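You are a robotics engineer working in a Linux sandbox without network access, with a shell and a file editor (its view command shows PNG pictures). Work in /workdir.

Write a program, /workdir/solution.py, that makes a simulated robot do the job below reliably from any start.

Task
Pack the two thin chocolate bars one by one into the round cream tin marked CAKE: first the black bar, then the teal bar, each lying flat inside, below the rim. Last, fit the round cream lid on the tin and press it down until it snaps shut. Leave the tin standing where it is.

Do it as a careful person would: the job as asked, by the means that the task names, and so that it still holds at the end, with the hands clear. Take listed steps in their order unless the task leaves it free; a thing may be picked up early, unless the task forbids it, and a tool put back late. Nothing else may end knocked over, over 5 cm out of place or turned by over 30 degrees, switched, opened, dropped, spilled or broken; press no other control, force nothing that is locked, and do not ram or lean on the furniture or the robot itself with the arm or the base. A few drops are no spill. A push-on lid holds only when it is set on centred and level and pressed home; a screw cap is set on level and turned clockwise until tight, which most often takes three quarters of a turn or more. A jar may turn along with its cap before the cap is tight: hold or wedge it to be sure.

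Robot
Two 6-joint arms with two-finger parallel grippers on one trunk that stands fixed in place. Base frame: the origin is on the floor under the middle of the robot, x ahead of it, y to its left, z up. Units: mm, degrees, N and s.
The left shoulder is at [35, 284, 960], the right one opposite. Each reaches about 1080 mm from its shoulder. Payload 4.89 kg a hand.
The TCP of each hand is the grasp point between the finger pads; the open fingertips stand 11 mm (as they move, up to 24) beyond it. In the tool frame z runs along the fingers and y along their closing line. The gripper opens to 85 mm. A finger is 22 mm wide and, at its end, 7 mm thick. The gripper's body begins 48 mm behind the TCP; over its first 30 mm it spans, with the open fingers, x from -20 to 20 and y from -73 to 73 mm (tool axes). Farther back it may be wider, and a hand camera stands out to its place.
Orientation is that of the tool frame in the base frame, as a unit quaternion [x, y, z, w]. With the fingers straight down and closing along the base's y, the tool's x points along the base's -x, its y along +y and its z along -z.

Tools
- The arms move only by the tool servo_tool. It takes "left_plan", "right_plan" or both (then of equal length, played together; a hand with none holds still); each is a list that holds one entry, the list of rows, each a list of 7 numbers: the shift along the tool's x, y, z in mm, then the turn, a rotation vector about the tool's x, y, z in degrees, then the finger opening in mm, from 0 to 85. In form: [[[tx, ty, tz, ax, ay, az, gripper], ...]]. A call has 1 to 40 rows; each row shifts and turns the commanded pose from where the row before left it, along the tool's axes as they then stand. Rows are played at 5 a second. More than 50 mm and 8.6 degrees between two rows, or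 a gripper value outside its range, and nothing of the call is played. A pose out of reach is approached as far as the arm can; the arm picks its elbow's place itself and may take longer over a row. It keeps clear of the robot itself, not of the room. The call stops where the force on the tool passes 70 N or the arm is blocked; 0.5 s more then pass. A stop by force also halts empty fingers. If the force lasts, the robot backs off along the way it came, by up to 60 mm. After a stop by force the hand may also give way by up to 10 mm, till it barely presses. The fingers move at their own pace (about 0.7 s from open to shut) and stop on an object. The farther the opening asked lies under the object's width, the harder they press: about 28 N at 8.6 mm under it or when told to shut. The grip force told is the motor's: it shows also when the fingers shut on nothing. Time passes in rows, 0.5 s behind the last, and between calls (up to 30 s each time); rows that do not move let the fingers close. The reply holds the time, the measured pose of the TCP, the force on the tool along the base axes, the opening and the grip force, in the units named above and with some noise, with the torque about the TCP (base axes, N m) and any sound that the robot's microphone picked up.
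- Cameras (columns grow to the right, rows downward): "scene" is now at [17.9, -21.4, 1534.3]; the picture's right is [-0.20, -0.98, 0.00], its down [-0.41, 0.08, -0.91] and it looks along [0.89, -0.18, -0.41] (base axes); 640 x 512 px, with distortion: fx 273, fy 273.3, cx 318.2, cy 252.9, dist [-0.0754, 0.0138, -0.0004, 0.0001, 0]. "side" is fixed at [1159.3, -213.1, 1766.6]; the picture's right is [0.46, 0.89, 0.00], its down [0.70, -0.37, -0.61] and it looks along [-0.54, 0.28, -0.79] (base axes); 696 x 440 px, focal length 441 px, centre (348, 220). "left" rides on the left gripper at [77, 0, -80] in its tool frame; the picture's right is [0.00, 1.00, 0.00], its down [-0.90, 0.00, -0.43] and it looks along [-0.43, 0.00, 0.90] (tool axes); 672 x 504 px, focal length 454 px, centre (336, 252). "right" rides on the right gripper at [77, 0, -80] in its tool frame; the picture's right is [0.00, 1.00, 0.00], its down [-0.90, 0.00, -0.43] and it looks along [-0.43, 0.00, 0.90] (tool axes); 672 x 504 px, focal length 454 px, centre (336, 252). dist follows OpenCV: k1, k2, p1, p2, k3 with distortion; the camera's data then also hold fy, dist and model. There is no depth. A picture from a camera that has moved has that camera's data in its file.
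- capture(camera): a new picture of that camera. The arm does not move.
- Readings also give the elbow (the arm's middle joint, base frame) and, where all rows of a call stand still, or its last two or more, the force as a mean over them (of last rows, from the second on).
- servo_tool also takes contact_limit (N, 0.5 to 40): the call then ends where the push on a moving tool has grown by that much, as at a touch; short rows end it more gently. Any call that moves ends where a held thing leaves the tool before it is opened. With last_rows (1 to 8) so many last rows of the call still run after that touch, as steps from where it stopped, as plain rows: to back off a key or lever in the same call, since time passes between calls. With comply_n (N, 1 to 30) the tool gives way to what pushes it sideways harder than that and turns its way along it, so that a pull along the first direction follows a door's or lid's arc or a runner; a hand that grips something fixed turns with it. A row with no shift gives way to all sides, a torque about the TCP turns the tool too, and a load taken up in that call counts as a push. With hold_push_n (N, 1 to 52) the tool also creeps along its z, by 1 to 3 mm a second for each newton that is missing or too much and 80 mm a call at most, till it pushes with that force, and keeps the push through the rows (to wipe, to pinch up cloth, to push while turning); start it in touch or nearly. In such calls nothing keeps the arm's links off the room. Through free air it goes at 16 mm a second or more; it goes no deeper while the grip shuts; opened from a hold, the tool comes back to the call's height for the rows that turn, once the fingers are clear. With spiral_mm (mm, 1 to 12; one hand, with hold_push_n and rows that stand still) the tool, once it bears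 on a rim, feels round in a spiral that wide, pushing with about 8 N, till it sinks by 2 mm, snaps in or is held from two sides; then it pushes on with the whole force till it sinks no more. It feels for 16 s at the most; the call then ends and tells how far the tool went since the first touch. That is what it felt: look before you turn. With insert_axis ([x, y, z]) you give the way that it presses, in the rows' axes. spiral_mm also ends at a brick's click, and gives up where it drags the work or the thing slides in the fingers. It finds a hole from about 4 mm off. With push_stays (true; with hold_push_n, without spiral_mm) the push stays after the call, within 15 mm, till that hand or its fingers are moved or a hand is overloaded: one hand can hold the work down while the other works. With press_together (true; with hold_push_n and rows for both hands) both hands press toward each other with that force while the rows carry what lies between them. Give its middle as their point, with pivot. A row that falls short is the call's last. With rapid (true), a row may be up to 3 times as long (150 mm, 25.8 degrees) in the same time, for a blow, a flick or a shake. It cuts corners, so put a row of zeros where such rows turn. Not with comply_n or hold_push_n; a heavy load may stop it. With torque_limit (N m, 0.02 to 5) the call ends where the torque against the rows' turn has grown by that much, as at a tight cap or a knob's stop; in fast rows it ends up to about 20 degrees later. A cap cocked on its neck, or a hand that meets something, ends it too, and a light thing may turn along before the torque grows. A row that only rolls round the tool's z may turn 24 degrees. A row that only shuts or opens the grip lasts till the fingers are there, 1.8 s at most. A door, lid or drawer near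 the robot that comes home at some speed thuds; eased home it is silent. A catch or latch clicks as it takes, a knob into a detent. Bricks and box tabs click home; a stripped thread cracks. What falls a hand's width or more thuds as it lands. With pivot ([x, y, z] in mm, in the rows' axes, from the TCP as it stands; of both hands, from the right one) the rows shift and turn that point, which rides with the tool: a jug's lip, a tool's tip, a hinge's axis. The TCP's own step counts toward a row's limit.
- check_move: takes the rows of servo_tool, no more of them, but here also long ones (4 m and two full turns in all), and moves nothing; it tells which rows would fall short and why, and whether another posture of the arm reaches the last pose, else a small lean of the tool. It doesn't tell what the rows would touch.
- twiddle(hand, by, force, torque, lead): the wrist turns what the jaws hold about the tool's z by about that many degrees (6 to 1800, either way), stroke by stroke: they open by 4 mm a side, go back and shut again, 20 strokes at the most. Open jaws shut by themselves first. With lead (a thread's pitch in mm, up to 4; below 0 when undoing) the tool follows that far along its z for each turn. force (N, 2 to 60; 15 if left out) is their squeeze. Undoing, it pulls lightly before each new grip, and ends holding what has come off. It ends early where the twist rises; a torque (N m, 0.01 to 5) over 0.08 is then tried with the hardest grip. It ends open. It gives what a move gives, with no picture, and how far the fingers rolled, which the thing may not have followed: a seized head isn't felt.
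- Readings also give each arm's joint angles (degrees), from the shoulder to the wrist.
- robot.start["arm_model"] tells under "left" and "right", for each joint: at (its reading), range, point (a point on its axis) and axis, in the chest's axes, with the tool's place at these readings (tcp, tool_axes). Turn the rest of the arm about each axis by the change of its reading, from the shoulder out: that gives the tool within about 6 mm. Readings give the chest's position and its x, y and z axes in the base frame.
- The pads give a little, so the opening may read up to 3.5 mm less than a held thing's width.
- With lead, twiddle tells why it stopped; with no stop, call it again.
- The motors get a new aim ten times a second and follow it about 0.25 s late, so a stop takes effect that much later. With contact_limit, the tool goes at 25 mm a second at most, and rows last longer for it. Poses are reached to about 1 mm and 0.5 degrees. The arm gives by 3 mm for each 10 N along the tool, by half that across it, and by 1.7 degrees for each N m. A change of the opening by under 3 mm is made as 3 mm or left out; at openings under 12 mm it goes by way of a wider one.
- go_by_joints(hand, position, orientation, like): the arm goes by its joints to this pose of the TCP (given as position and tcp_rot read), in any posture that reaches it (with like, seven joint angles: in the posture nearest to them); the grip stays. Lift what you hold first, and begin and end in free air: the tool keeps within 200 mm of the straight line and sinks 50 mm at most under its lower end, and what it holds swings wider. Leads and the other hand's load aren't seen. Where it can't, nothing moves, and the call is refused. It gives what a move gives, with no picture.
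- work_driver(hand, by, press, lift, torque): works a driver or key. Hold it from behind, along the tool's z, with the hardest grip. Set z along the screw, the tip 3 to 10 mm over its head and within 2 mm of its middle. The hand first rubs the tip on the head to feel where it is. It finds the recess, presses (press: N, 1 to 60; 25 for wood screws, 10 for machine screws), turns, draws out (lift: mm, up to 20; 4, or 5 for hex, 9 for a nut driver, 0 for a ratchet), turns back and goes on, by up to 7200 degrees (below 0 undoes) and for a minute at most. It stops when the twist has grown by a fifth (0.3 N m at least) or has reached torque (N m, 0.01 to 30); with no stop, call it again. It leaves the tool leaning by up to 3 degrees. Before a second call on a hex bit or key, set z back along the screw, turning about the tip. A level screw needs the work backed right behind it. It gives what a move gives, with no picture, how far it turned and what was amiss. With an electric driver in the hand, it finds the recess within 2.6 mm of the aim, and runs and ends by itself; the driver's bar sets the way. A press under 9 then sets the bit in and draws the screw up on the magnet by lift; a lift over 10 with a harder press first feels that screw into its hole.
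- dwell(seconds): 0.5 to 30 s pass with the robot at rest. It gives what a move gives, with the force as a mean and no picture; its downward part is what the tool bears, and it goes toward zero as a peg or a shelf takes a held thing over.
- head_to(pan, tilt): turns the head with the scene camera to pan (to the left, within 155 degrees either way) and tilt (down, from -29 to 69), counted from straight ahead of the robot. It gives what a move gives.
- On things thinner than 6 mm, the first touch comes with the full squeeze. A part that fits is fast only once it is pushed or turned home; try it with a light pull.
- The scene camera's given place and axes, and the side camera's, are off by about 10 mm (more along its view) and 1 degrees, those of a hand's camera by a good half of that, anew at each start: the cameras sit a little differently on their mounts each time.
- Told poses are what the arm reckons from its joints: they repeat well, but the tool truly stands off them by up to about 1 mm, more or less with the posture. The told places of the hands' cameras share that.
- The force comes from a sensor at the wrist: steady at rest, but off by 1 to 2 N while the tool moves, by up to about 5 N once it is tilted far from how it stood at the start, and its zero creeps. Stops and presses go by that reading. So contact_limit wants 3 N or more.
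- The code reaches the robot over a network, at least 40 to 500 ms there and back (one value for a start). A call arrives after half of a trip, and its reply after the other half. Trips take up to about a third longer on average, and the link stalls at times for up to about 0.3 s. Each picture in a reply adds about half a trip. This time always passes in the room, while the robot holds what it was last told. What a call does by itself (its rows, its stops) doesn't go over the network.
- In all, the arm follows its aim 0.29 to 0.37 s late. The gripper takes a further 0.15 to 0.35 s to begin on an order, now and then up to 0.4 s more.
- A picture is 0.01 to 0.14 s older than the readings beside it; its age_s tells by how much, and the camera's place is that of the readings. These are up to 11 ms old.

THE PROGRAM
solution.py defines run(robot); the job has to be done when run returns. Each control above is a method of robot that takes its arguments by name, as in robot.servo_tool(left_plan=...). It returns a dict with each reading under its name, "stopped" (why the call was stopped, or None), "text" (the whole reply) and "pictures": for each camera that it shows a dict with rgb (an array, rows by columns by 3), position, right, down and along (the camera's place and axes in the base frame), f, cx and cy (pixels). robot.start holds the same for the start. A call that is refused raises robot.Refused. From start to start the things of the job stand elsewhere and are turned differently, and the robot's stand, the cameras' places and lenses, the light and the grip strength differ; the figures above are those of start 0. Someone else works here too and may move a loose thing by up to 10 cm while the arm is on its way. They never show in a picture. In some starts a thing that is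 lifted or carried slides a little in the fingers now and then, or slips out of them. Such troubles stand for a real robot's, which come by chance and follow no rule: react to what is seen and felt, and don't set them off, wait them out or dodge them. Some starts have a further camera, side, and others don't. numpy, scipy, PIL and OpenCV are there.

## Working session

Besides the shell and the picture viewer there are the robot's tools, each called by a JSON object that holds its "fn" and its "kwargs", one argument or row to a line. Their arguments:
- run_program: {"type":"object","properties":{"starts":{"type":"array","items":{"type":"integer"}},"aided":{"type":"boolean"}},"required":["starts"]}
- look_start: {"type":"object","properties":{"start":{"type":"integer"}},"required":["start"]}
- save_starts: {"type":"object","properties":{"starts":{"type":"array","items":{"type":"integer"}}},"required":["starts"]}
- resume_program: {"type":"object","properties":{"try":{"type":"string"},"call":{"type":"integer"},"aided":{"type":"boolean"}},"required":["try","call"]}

Start 0 reads:
time_s: 0.0
left_position: [422.0, 217.1, 1259.3]
left_tcp_rot: [0.001, 1.0, 0.0, 0.001]
left_ft_force: [0.0, 0.0, 0.0]
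left_moment: [0.0, 0.0, 0.0]
left_finger_gap: 85.3
left_finger_force: 0.0
left_joint angles: [10.5, -10.8, 0.0, 82.4, 71.7, 90.0, 10.3]
left_elbow: [-19.1, 427.9, 1376.9]
right_position: [365.9, -129.7, 1270.6]
right_tcp_rot: [0.0, 1.0, 0.0, 0.0]
right_ft_force: [0.0, 0.0, 0.0]
right_moment: [0.0, 0.0, 0.0]
right_finger_gap: 85.3
right_finger_force: 0.1
right_joint angles: [25.0, -9.3, 0.0, 79.4, 70.1, 90.0, 25.0]
right_elbow: [-5.3, -443.0, 1378.9]
chest position: [-0.2, -0.0, 960.1]
chest axes: [[1.0, -0.0002, 0.0], [0.0002, 1.0, 0.0], [0.0, 0.0, 1.0]]
head pan, tilt: [-11.7, 24.4]
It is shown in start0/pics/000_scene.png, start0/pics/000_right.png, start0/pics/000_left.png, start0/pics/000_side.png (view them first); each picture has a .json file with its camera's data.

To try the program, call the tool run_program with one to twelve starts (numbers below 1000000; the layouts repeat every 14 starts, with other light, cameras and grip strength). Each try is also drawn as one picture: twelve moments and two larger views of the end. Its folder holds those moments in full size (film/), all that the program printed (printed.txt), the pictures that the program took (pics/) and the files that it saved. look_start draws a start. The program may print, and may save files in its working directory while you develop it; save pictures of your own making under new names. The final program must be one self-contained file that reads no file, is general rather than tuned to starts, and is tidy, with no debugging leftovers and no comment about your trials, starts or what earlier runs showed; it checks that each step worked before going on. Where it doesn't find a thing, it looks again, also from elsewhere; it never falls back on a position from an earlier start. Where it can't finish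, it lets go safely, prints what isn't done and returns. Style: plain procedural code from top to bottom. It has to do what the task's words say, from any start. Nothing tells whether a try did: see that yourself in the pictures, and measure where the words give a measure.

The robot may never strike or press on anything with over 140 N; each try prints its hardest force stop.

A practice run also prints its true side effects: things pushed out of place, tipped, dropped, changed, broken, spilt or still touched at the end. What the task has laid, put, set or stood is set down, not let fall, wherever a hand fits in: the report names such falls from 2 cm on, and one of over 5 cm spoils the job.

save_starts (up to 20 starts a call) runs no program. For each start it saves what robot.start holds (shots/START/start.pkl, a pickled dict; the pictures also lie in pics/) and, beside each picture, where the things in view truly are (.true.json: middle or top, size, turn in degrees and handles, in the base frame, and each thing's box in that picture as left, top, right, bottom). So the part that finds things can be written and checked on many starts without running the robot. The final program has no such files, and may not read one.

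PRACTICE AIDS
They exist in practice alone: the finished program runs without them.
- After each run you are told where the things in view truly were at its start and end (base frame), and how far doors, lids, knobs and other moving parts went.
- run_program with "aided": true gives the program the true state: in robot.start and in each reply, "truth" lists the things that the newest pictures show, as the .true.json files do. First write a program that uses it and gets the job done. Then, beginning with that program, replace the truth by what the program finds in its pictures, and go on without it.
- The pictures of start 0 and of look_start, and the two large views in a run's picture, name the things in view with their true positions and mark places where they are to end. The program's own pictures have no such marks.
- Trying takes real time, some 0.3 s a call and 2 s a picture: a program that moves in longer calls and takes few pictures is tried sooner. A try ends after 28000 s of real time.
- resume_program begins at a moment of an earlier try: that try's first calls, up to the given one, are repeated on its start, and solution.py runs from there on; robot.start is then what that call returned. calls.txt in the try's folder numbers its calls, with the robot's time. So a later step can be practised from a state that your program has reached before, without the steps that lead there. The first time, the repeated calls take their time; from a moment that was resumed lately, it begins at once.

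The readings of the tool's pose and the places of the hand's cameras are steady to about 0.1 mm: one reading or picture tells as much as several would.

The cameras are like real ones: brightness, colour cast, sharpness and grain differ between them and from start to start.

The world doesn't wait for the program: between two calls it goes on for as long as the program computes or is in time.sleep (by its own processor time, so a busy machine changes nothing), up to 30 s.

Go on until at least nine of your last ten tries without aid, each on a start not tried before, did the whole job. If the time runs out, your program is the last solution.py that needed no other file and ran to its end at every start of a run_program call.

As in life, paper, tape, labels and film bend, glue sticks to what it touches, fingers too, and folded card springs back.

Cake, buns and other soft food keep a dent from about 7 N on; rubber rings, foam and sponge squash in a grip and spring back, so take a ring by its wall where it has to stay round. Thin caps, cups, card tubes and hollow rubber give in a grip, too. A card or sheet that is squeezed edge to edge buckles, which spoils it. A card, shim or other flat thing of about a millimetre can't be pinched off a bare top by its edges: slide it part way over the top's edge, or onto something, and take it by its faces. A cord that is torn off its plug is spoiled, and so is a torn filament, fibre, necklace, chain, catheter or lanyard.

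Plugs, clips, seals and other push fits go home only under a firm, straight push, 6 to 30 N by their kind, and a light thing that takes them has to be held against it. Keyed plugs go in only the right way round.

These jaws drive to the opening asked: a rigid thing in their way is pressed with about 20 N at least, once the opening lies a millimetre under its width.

```bash
cd /workdir; ls -laR . | head -50; for f in start0/pics/*.json; do echo $f; cat $f; echo; done; nproc; free -g; python3 -V
```

```text
.:
total 16
drwxr-xr-x  4 agent agent 4096 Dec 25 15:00 .
drwxr-xr-x 22 root  root  4096 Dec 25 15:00 ..
drwxr-xr-x  2 agent agent 4096 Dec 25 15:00 pics
drwxr-xr-x  3 agent agent 4096 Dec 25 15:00 start0

./pics:
total 8
drwxr-xr-x 2 agent agent 4096 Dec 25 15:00 .
drwxr-xr-x 4 agent agent 4096 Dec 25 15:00 ..

./start0:
total 12
drwxr-xr-x 3 agent agent 4096 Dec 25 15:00 .
drwxr-xr-x 4 agent agent 4096 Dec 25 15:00 ..
drwxr-xr-x 2 agent agent 4096 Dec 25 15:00 pics

./start0/pics:
total 1608
drwxr-xr-x 2 agent agent   4096 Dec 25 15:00 .
drwxr-xr-x 3 agent agent   4096 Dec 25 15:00 ..
-rw-r--r-- 1 agent agent    192 Jan  1  1970 000_left.json
-rw-r--r-- 1 agent agent 366623 Jan  1  1970 000_left.png
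-rw-r--r-- 1 agent agent    196 Jan  1  1970 000_right.json
-rw-r--r-- 1 agent agent 384012 Jan  1  1970 000_right.png
-rw-r--r-- 1 agent agent    274 Jan  1  1970 000_scene.json
-rw-r--r-- 1 agent agent 366224 Jan  1  1970 000_scene.png
-rw-r--r-- 1 agent agent    197 Jan  1  1970 000_side.json
-rw-r--r-- 1 agent agent 498563 Jan  1  1970 000_side.png
start0/pics/000_left.json
{"position": [345.7, 217.3, 1338.5], "right": [0.0026, 1.0, 0.0004], "down": [0.9023, -0.0026, 0.431], "along": [0.431, -0.0008, -0.9023], "f": 454.2, "cx": 336.0, "cy": 252.0, "age_s": 0.027}
start0/pics/000_right.json
{"position": [288.7, -129.5, 1350.1], "right": [0.0008, 1.0, -0.0005], "down": [0.9032, -0.0006, 0.4293], "along": [0.4293, -0.0007, -0.9032], "f": 454.2, "cx": 336.0, "cy": 252.0, "age_s": 0.035}
start0/pics/000_scene.json
{"position": [17.9, -21.4, 1534.3], "right": [-0.2022, -0.9793, 0.0], "down": [-0.4052, 0.0837, -0.9104], "along": [0.8916, -0.1841, -0.4138], "f": 273.0, "cx": 318.2, "cy": 252.9, "fy": 273.3, "dist": [-0.0754, 0.0138, -0.0004, 0.0001, 0], "model": "radial", "age_s": 0.03}
start0/pics/000_side.json
{"position": [1159.3, -213.1, 1766.6], "right": [0.4614, 0.8872, 0.0], "down": [0.7034, -0.3658, -0.6094], "along": [-0.5407, 0.2812, -0.7928], "f": 440.6, "cx": 348.0, "cy": 220.0, "age_s": 0.035}
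2
               total        used        free      shared  buff/cache   available
Mem:               3           0           3           0           0           3
Swap:              0           0           0
Python 3.13.15
```

View /workdir/start0/pics/000_scene.png

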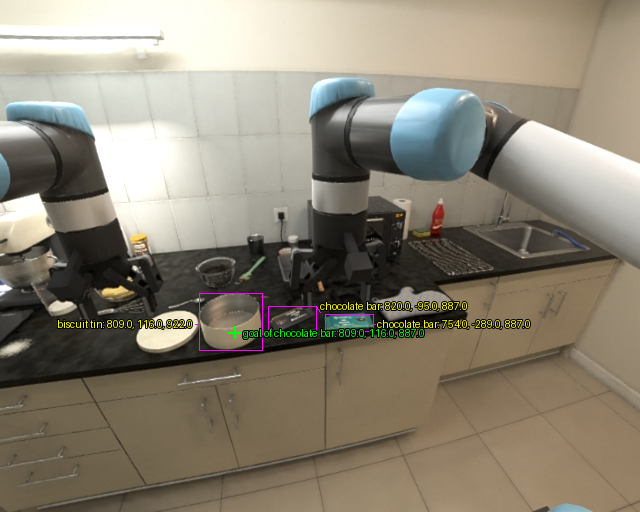

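View /workdir/start0/pics/000_right.png

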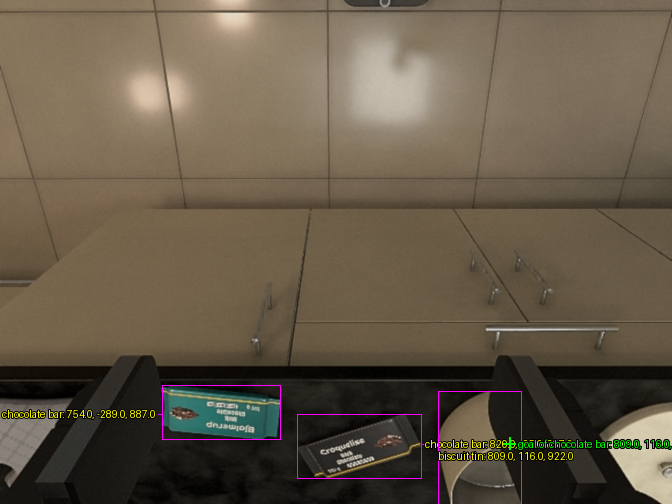

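View /workdir/start0/pics/000_left.png

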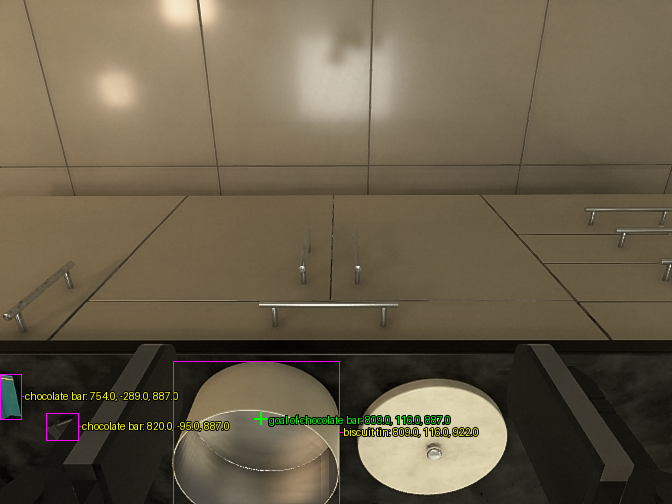

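View /workdir/start0/pics/000_side.png

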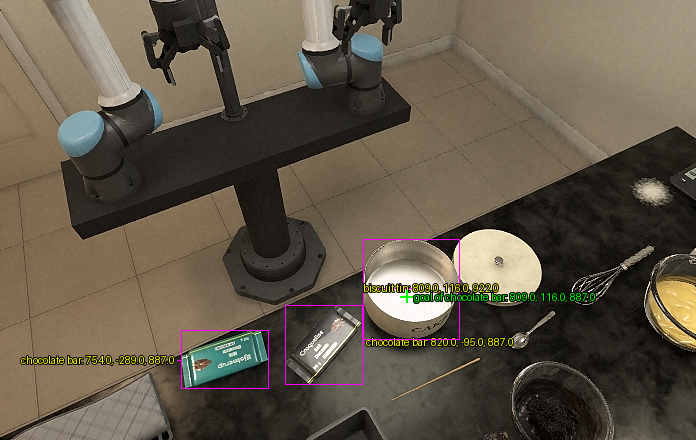

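{"fn": "save_starts", "kwargs": {
  "starts": [0,1,2,3,4,5,6,7,8,9,10,11,12,13]
}}

```text
shots/0: start.pkl, pics/000_scene.true.json, pics/000_right.true.json, pics/000_left.true.json, pics/000_side.true.json
shots/1: start.pkl, pics/000_scene.true.json, pics/000_right.true.json, pics/000_left.true.json, pics/000_side.true.json
shots/2: start.pkl, pics/000_scene.true.json, pics/000_right.true.json, pics/000_left.true.json, pics/000_side.true.json
shots/3: start.pkl, pics/000_scene.true.json, pics/000_right.true.json, pics/000_left.true.json, pics/000_side.true.json
shots/4: start.pkl, pics/000_scene.true.json, pics/000_right.true.json, pics/000_left.true.json, pics/000_side.true.json
shots/5: start.pkl, pics/000_scene.true.json, pics/000_right.true.json, pics/000_left.true.json, pics/000_side.true.json
shots/6: start.pkl, pics/000_scene.true.json, pics/000_right.true.json, pics/000_left.true.json, pics/000_side.true.json
shots/7: start.pkl, pics/000_scene.true.json, pics/000_right.true.json, pics/000_left.true.json, pics/000_side.true.json
shots/8: start.pkl, pics/000_scene.true.json, pics/000_right.true.json, pics/000_left.true.json, pics/000_side.true.json
shots/9: start.pkl, pics/000_scene.true.json, pics/000_right.true.json, pics/000_left.true.json, pics/000_side.true.json
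shots/10: start.pkl, pics/000_scene.true.json, pics/000_right.true.json, pics/000_left.true.json, pics/000_side.true.json
shots/11: start.pkl, pics/000_scene.true.json, pics/000_right.true.json, pics/000_left.true.json, pics/000_side.true.json
shots/12: start.pkl, pics/000_scene.true.json, pics/000_right.true.json, pics/000_left.true.json, pics/000_side.true.json
shots/13: start.pkl, pics/000_scene.true.json, pics/000_right.true.json, pics/000_left.true.json, pics/000_side.true.json
```

```bash
cd /workdir; ls -R shots/0 shots/1; for f in shots/0/pics/*.true.json; do echo $f; cat $f; echo; done; python3 -c "
import pickle
s=pickle.load(open('shots/0/start.pkl','rb'))
for k,v in s.items():
    if k=='pictures':
        for c,p in v.items(): print(c,{a:(b if a!='rgb' else b.shape) for a,b in p.items()})
    else: print(k,v)
"; pip list 2>/dev/null
```

```text
shots/0:
pics
start.pkl

shots/0/pics:
000_left.json
000_left.png
000_left.true.json
000_right.json
000_right.png
000_right.true.json
000_scene.json
000_scene.png
000_scene.true.json
000_side.json
000_side.png
000_side.true.json

shots/1:
pics
start.pkl

shots/1/pics:
000_left.json
000_left.png
000_left.true.json
000_right.json
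000_right.png
000_right.true.json
000_scene.json
000_scene.png
000_scene.true.json
000_side.json
000_side.png
000_side.true.json
shots/0/pics/000_left.true.json
{"time_s": 0.0, "things": [{"name": "chocolate bar", "centre": [820.0, -95.0, 887.0], "size": [165.0, 76.0, 13.0], "yaw": 113.0, "tilt": 0, "foot_top_z": [880.0, 893.0], "box": [46, 413, 78, 440]}, {"name": "cake box", "top": [809.0, 116.0, 884.0], "size": [143.0, 143.0], "yaw": 86.0}, {"name": "chocolate bar", "centre": [754.0, -289.0, 887.0], "size": [165.0, 76.0, 13.0], "yaw": -98.0, "tilt": 0, "foot_top_z": [880.0, 893.0], "box": [0, 374, 21, 419]}, {"name": "biscuit tin", "centre": [809.0, 116.0, 922.0], "size": [196.0, 196.0, 85.0], "yaw": 86.0, "tilt": 0, "foot_top_z": [880.0, 965.0], "box": [173, 361, 339, 504]}]}
shots/0/pics/000_right.true.json
{"time_s": 0.0, "things": [{"name": "chocolate bar", "centre": [820.0, -95.0, 887.0], "size": [165.0, 76.0, 13.0], "yaw": 113.0, "tilt": 0, "foot_top_z": [880.0, 893.0], "box": [297, 414, 421, 478]}, {"name": "cake box", "top": [809.0, 116.0, 884.0], "size": [143.0, 143.0], "yaw": 86.0}, {"name": "chocolate bar", "centre": [754.0, -289.0, 887.0], "size": [165.0, 76.0, 13.0], "yaw": -98.0, "tilt": 0, "foot_top_z": [880.0, 893.0], "box": [162, 385, 280, 439]}, {"name": "biscuit tin", "centre": [809.0, 116.0, 922.0], "size": [196.0, 196.0, 85.0], "yaw": 86.0, "tilt": 0, "foot_top_z": [880.0, 965.0], "box": [438, 391, 521, 504]}]}
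shots/0/pics/000_scene.true.json
{"time_s": 0.0, "things": [{"name": "chocolate bar", "centre": [820.0, -95.0, 887.0], "size": [165.0, 76.0, 13.0], "yaw": 113.0, "tilt": 0, "foot_top_z": [880.0, 893.0], "box": [268, 306, 316, 332]}, {"name": "cake box", "top": [809.0, 116.0, 884.0], "size": [143.0, 143.0], "yaw": 86.0}, {"name": "chocolate bar", "centre": [754.0, -289.0, 887.0], "size": [165.0, 76.0, 13.0], "yaw": -98.0, "tilt": 0, "foot_top_z": [880.0, 893.0], "box": [325, 314, 373, 331]}, {"name": "biscuit tin", "centre": [809.0, 116.0, 922.0], "size": [196.0, 196.0, 85.0], "yaw": 86.0, "tilt": 0, "foot_top_z": [880.0, 965.0], "box": [199, 293, 262, 350]}]}
shots/0/pics/000_side.true.json
{"time_s": 0.0, "things": [{"name": "chocolate bar", "centre": [820.0, -95.0, 887.0], "size": [165.0, 76.0, 13.0], "yaw": 113.0, "tilt": 0, "foot_top_z": [880.0, 893.0], "box": [285, 305, 362, 384]}, {"name": "cake box", "top": [809.0, 116.0, 884.0], "size": [143.0, 143.0], "yaw": 86.0}, {"name": "chocolate bar", "centre": [754.0, -289.0, 887.0], "size": [165.0, 76.0, 13.0], "yaw": -98.0, "tilt": 0, "foot_top_z": [880.0, 893.0], "box": [181, 330, 268, 388]}, {"name": "biscuit tin", "centre": [809.0, 116.0, 922.0], "size": [196.0, 196.0, 85.0], "yaw": 86.0, "tilt": 0, "foot_top_z": [880.0, 965.0], "box": [363, 239, 459, 339]}]}
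stopped None
text time_s: 0.0
left_position: [422.0, 217.1, 1259.3]
left_tcp_rot: [0.001, 1.0, 0.0, 0.001]
left_ft_force: [0.0, 0.0, 0.0]
left_moment: [0.0, 0.0, 0.0]
left_finger_gap: 85.3
left_finger_force: 0.0
left_joint angles: [10.5, -10.8, 0.0, 82.4, 71.7, 90.0, 10.3]
left_elbow: [-19.1, 427.9, 1376.9]
right_position: [365.9, -129.7, 1270.6]
right_tcp_rot: [0.0, 1.0, 0.0, 0.0]
right_ft_force: [0.0, 0.0, 0.0]
right_moment: [0.0, 0.0, 0.0]
right_finger_gap: 85.3
right_finger_force: 0.1
right_joint angles: [25.0, -9.3, 0.0, 79.4, 70.1, 90.0, 25.0]
right_elbow: [-5.3, -443.0, 1378.9]
chest position: [-0.2, -0.0, 960.1]
chest axes: [[1.0, -0.0002, 0.0], [0.0002, 1.0, 0.0], [0.0, 0.0, 1.0]]
head pan, tilt: [-11.7, 24.4]
time_s 0.0
left_position [422.0, 217.1, 1259.3]
left_tcp_rot [0.001, 1.0, 0.0, 0.001]
left_ft_force [0.0, 0.0, 0.0]
left_moment [0.0, 0.0, 0.0]
left_finger_gap 85.3
left_finger_force 0.0
left_joint angles [10.5, -10.8, 0.0, 82.4, 71.7, 90.0, 10.3]
left_elbow [-19.1, 427.9, 1376.9]
right_position [365.9, -129.7, 1270.6]
right_tcp_rot [0.0, 1.0, 0.0, 0.0]
right_ft_force [0.0, 0.0, 0.0]
right_moment [0.0, 0.0, 0.0]
right_finger_gap 85.3
right_finger_force 0.1
right_joint angles [25.0, -9.3, 0.0, 79.4, 70.1, 90.0, 25.0]
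right_elbow [-5.3, -443.0, 1378.9]
chest position [-0.2, -0.0, 960.1]
chest axes [[1.0, -0.0002, 0.0], [0.0002, 1.0, 0.0], [0.0, 0.0, 1.0]]
head pan, tilt [-11.7, 24.4]
scene {'position': array([  17.9,  -21.4, 1534.3]), 'right': array([-0.2022, -0.9793,  0.    ]), 'down': array([-0.4052,  0.0837, -0.9104]), 'along': array([ 0.8916, -0.1841, -0.4138]), 'f': 273.0, 'cx': 318.2, 'cy': 252.9, 'fy': 273.3, 'dist': array([-0.0754,  0.0138, -0.0004,  0.0001,  0.    ]), 'model': 'radial', 'age_s': 0.03, 'rgb': (512, 640, 3)}
right {'position': array([ 288.7, -129.5, 1350.1]), 'right': array([ 8.e-04,  1.e+00, -5.e-04]), 'down': array([ 9.032e-01, -6.000e-04,  4.293e-01]), 'along': array([ 4.293e-01, -7.000e-04, -9.032e-01]), 'f': 454.2, 'cx': 336.0, 'cy': 252.0, 'age_s': 0.035, 'rgb': (504, 672, 3)}
left {'position': array([ 345.7,  217.3, 1338.5]), 'right': array([2.6e-03, 1.0e+00, 4.0e-04]), 'down': array([ 0.9023, -0.0026,  0.431 ]), 'along': array([ 4.310e-01, -8.000e-04, -9.023e-01]), 'f': 454.2, 'cx': 336.0, 'cy': 252.0, 'age_s': 0.027, 'rgb': (504, 672, 3)}
side {'position': array([1159.3, -213.1, 1766.6]), 'right': array([0.4614, 0.8872, 0.    ]), 'down': array([ 0.7034, -0.3658, -0.6094]), 'along': array([-0.5407,  0.2812, -0.7928]), 'f': 440.6, 'cx': 348.0, 'cy': 220.0, 'age_s': 0.035, 'rgb': (440, 696, 3)}
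arm_model {'left': {'at': [10.45, -10.79, 0.0, 82.39, 71.68, 90.05, 10.34], 'range': [[-170.0, 170.0], [-95.0, 112.0], [0.0, 0.0], [2.0, 164.0], [-66.0, 273.0], [-170.0, 170.0], [-175.0, 175.0]], 'point': [[60.0, 420.0, 0.0], [35.0, 284.3, 0.0], [35.0, 284.3, 0.0], [-19.5, 427.5, 417.5], [346.3, 360.1, 541.2], [323.2, 235.2, 541.2], [421.7, 217.1, 441.4]], 'axis': [[0.0, 0.0, -1.0], [0.1814, 0.9834, 0.0], [0.0, 0.0, 0.0], [0.1814, 0.9834, 0.0], [-0.1814, -0.9834, 0.0], [0.9834, -0.1814, 0.0014], [-0.0016, -0.0006, 1.0]], 'slides': [False, False, False, False, False, False, False], 'tcp': [422.0, 217.2, 299.3], 'tool_axes': [[-1.0, 0.0019, -0.0016], [0.0019, 1.0, 0.0006], [0.0016, 0.0006, -1.0]]}, 'right': {'at': [25.0, -9.31, 0.0, 79.43, 70.1, 90.0, 25.0], 'range': [[-170.0, 170.0], [-95.0, 112.0], [0.0, 0.0], [2.0, 164.0], [-66.0, 273.0], [-170.0, 170.0], [-175.0, 175.0]], 'point': [[60.0, -420.0, 0.0], [1.7, -294.9, 0.0], [1.7, -294.9, 0.0], [-5.2, -442.7, 419.4], [328.9, -286.9, 552.7], [275.2, -171.8, 552.7], [365.8, -129.6, 452.7]], 'axis': [[0.0, 0.0, 1.0], [-0.4226, 0.9063, 0.0], [0.0, 0.0, 0.0], [-0.4226, 0.9063, 0.0], [0.4226, -0.9063, 0.0], [-0.9063, -0.4226, 0.0004], [-0.0004, -0.0001, -1.0]], 'slides': [False, False, False, False, False, False, False], 'tcp': [365.7, -129.6, 310.6], 'tool_axes': [[-1.0, 0.0001, 0.0004], [0.0001, 1.0, -0.0001], [-0.0004, -0.0001, -1.0]]}}
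```

```bash
cd /workdir; cat > tab.py <<'E'
import pickle,json,glob,sys
for i in map(int,sys.argv[1:]):
    s=pickle.load(open(f'shots/{i}/start.pkl','rb'))
    th={}
    for f in glob.glob(f'shots/{i}/pics/*.true.json'):
        for t in json.load(open(f))['things']:
            th[(t['name'],tuple(t.get('centre',t.get('top'))))]=t
    print(i,list(s['pictures']),s['left_position'],s['right_position'],s['head pan, tilt'],s['chest position'], s['pictures']['left']['f'],s['pictures']['right']['f'])
    for k,t in sorted(th.items()): print('    ',k,t['size'],t['yaw'],t.get('foot_top_z'))
E
python3 tab.py $(seq 0 13); python3 -c "import cv2,scipy,numpy;print(cv2.__version__,scipy.__version__,numpy.__version__)"; python3 -c "import matplotlib"; python3 -c "import sklearn"; python3 -c "import torch"; python3 -c "import mujoco"
python3 - <<'E'
from PIL import Image
import os
for cam in ['scene','side']:
    ims=[Image.open(f'shots/{i}/pics/000_{cam}.png') for i in range(14)]
    for k in range(0,14,6):
        sub=ims[k:k+6]
        W=Image.new('RGB',(700*3,520*2))
        for j,im in enumerate(sub): W.paste(im,((j%3)*700,(j//3)*520))
        W.save(f'/tmp/m_{cam}_{k}.png')
E
```

```text
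0 ['scene', 'right', 'left', 'side'] [422.0, 217.1, 1259.3] [365.9, -129.7, 1270.6] [-11.7, 24.4] [-0.2, -0.0, 960.1] 454.2 454.2
     ('biscuit tin', (809.0, 116.0, 922.0)) [196.0, 196.0, 85.0] 86.0 [880.0, 965.0]
     ('cake box', (809.0, 116.0, 884.0)) [143.0, 143.0] 86.0 None
     ('chocolate bar', (754.0, -289.0, 887.0)) [165.0, 76.0, 13.0] -98.0 [880.0, 893.0]
     ('chocolate bar', (820.0, -95.0, 887.0)) [165.0, 76.0, 13.0] 113.0 [880.0, 893.0]
1 ['scene', 'right', 'left', 'side'] [451.0, 146.4, 1231.9] [527.0, -191.4, 1191.8] [4.1, 34.7] [0.0, -0.2, 959.9] 454.2 454.2
     ('biscuit tin', (753.0, 11.0, 922.0)) [196.0, 196.0, 85.0] 0.0 [880.0, 965.0]
     ('cake box', (753.0, 11.0, 884.0)) [143.0, 143.0] 0.0 None
     ('chocolate bar', (680.0, -207.0, 887.0)) [165.0, 76.0, 13.0] 91.0 [880.0, 893.0]
     ('chocolate bar', (780.0, -300.0, 887.0)) [165.0, 76.0, 13.0] -90.0 [880.0, 893.0]
2 ['scene', 'right', 'left', 'side'] [472.5, 301.2, 1224.2] [457.7, -126.7, 1198.3] [10.6, 43.6] [-0.2, 0.0, 960.1] 454.2 454.2
     ('biscuit tin', (820.0, 150.0, 922.0)) [196.0, 196.0, 85.0] -90.0 [880.0, 965.0]
     ('cake box', (820.0, 150.0, 884.0)) [143.0, 143.0] -90.0 None
     ('chocolate bar', (721.0, -208.0, 887.0)) [165.0, 76.0, 13.0] 162.0 [880.0, 893.0]
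     ('chocolate bar', (742.0, -40.0, 887.0)) [165.0, 76.0, 13.0] 34.0 [880.0, 893.0]
3 ['scene', 'right', 'left', 'side'] [507.1, 239.4, 1223.3] [454.3, -136.7, 1195.6] [-6.9, 38.1] [-0.0, 0.1, 960.0] 454.2 454.2
     ('biscuit tin', (753.0, 100.0, 922.0)) [196.0, 196.0, 85.0] 17.0 [880.0, 965.0]
     ('cake box', (753.0, 100.0, 884.0)) [143.0, 143.0] 17.0 None
     ('chocolate bar', (742.0, -121.0, 887.0)) [165.0, 76.0, 13.0] 91.0 [880.0, 893.0]
     ('chocolate bar', (780.0, -300.0, 887.0)) [165.0, 76.0, 13.0] -90.0 [880.0, 893.0]
     ('lid', (790.0, 340.0, 897.0)) [202.0, 202.0, 34.0] -90.0 [880.0, 914.0]
4 ['scene', 'right', 'left', 'side'] [408.6, 241.1, 1279.0] [506.0, -240.9, 1230.7] [2.0, 35.3] [0.1, -0.1, 960.0] 454.2 454.2
     ('biscuit tin', (744.0, 110.0, 922.0)) [196.0, 196.0, 85.0] 88.0 [880.0, 965.0]
     ('cake box', (744.0, 110.0, 884.0)) [143.0, 143.0] 88.0 None
     ('chocolate bar', (701.0, -116.0, 887.0)) [165.0, 76.0, 13.0] 102.0 [880.0, 893.0]
     ('chocolate bar', (763.0, -317.0, 887.0)) [165.0, 76.0, 13.0] -145.0 [880.0, 893.0]
5 ['scene', 'right', 'left', 'side'] [477.2, 294.3, 1216.1] [433.1, -191.5, 1261.8] [-7.7, 38.2] [-0.0, 0.1, 960.1] 454.2 454.2
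     ('biscuit tin', (829.0, 109.0, 922.0)) [196.0, 196.0, 85.0] 1.0 [880.0, 965.0]
     ('cake box', (829.0, 109.0, 884.0)) [143.0, 143.0] 1.0 None
     ('chocolate bar', (827.0, -290.0, 887.0)) [165.0, 76.0, 13.0] 178.0 [880.0, 893.0]
     ('chocolate bar', (853.0, -94.0, 887.0)) [165.0, 76.0, 13.0] 146.0 [880.0, 893.0]
6 ['scene', 'right', 'left', 'side'] [502.4, 248.2, 1199.6] [452.9, -141.5, 1209.1] [4.5, 40.8] [0.3, 0.0, 960.2] 454.2 454.2
     ('biscuit tin', (720.0, 139.0, 922.0)) [196.0, 196.0, 85.0] -8.0 [880.0, 965.0]
     ('cake box', (720.0, 139.0, 884.0)) [143.0, 143.0] -8.0 None
     ('chocolate bar', (684.0, -103.0, 887.0)) [165.0, 76.0, 13.0] -178.0 [880.0, 893.0]
     ('chocolate bar', (747.0, -249.0, 887.0)) [165.0, 76.0, 13.0] -21.0 [880.0, 893.0]
     ('lid', (740.0, 390.0, 897.0)) [202.0, 202.0, 34.0] -90.0 [880.0, 914.0]
7 ['scene', 'right', 'left', 'side'] [416.7, 226.5, 1275.2] [380.7, -74.8, 1264.1] [13.6, 28.3] [0.1, 0.1, 960.0] 454.2 454.2
     ('biscuit tin', (820.0, 150.0, 922.0)) [196.0, 196.0, 85.0] -90.0 [880.0, 965.0]
     ('cake box', (820.0, 150.0, 884.0)) [143.0, 143.0] -90.0 None
     ('chocolate bar', (800.0, -71.0, 887.0)) [165.0, 76.0, 13.0] 35.0 [880.0, 893.0]
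     ('chocolate bar', (813.0, -246.0, 887.0)) [165.0, 76.0, 13.0] 5.0 [880.0, 893.0]
8 ['scene', 'right', 'left', 'side'] [570.3, 324.1, 1192.8] [452.4, -141.4, 1202.6] [3.0, 43.9] [-0.1, 0.0, 960.1] 454.2 454.2
     ('biscuit tin', (820.0, 100.0, 922.0)) [196.0, 196.0, 85.0] -90.0 [880.0, 965.0]
     ('cake box', (820.0, 100.0, 884.0)) [143.0, 143.0] -90.0 None
     ('chocolate bar', (730.0, -95.0, 887.0)) [165.0, 76.0, 13.0] 42.0 [880.0, 893.0]
     ('chocolate bar', (746.0, -278.0, 887.0)) [165.0, 76.0, 13.0] 6.0 [880.0, 893.0]
     ('lid', (790.0, 340.0, 897.0)) [202.0, 202.0, 34.0] -90.0 [880.0, 914.0]
9 ['scene', 'right', 'left', 'side'] [373.4, 107.6, 1243.2] [558.4, -294.9, 1187.8] [-9.6, 31.4] [0.1, -0.0, 959.9] 454.2 454.2
     ('biscuit tin', (814.0, 49.0, 922.0)) [196.0, 196.0, 85.0] 80.0 [880.0, 965.0]
     ('cake box', (814.0, 49.0, 884.0)) [143.0, 143.0] 80.0 None
     ('chocolate bar', (741.0, -367.0, 887.0)) [165.0, 76.0, 13.0] 82.0 [880.0, 893.0]
     ('chocolate bar', (794.0, -182.0, 887.0)) [165.0, 76.0, 13.0] 180.0 [880.0, 893.0]
10 ['scene', 'right', 'left', 'side'] [518.4, 212.7, 1201.5] [513.3, -225.3, 1211.3] [4.3, 34.5] [-0.0, 0.1, 960.0] 454.2 454.2
     ('biscuit tin', (768.0, 67.0, 922.0)) [196.0, 196.0, 85.0] 100.0 [880.0, 965.0]
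     ('cake box', (768.0, 67.0, 884.0)) [143.0, 143.0] 100.0 None
     ('chocolate bar', (742.0, -307.0, 887.0)) [165.0, 76.0, 13.0] -48.0 [880.0, 893.0]
     ('chocolate bar', (748.0, -131.0, 887.0)) [165.0, 76.0, 13.0] 155.0 [880.0, 893.0]
     ('lid', (790.0, 340.0, 897.0)) [202.0, 202.0, 34.0] -90.0 [880.0, 914.0]
11 ['scene', 'right', 'left', 'side'] [448.2, 154.5, 1227.5] [455.8, -131.9, 1197.5] [3.2, 25.5] [-0.2, -0.2, 960.0] 454.2 454.2
     ('biscuit tin', (781.0, 74.0, 922.0)) [196.0, 196.0, 85.0] 10.0 [880.0, 965.0]
     ('cake box', (781.0, 74.0, 884.0)) [143.0, 143.0] 10.0 None
     ('chocolate bar', (761.0, -147.0, 887.0)) [165.0, 76.0, 13.0] -120.0 [880.0, 893.0]
     ('chocolate bar', (768.0, -326.0, 887.0)) [165.0, 76.0, 13.0] 4.0 [880.0, 893.0]
12 ['scene', 'right', 'left', 'side'] [490.6, 271.6, 1203.7] [450.8, -148.0, 1212.6] [-5.8, 40.7] [-0.1, -0.0, 960.1] 454.2 454.2
     ('biscuit tin', (775.0, 145.0, 922.0)) [196.0, 196.0, 85.0] 92.0 [880.0, 965.0]
     ('cake box', (775.0, 145.0, 884.0)) [143.0, 143.0] 92.0 None
     ('chocolate bar', (830.0, -70.0, 887.0)) [165.0, 76.0, 13.0] -90.0 [880.0, 893.0]
     ('chocolate bar', (850.0, -260.0, 887.0)) [165.0, 76.0, 13.0] -70.0 [880.0, 893.0]
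13 ['scene', 'right', 'left', 'side'] [477.7, 293.1, 1196.3] [461.5, -110.2, 1201.5] [8.2, 26.7] [0.1, 0.1, 960.1] 454.2 454.2
     ('biscuit tin', (796.0, 122.0, 922.0)) [196.0, 196.0, 85.0] -86.0 [880.0, 965.0]
     ('cake box', (796.0, 122.0, 884.0)) [143.0, 143.0] -86.0 None
     ('chocolate bar', (756.0, -89.0, 887.0)) [165.0, 76.0, 13.0] -32.0 [880.0, 893.0]
     ('chocolate bar', (780.0, -300.0, 887.0)) [165.0, 76.0, 13.0] -90.0 [880.0, 893.0]
     ('lid', (790.0, 340.0, 897.0)) [202.0, 202.0, 34.0] -90.0 [880.0, 914.0]
4.12.0 1.16.1 2.3.5Traceback (most recent call last):
  File "<string>", line 1, in <module>
    import matplotlib
ModuleNotFoundError: No module named 'matplotlib'
Traceback (most recent call last):
  File "<string>", line 1, in <module>
    import sklearn
ModuleNotFoundError: No module named 'sklearn'
Traceback (most recent call last):
  File "<string>", line 1, in <module>
    import torch
ModuleNotFoundError: No module named 'torch'
```

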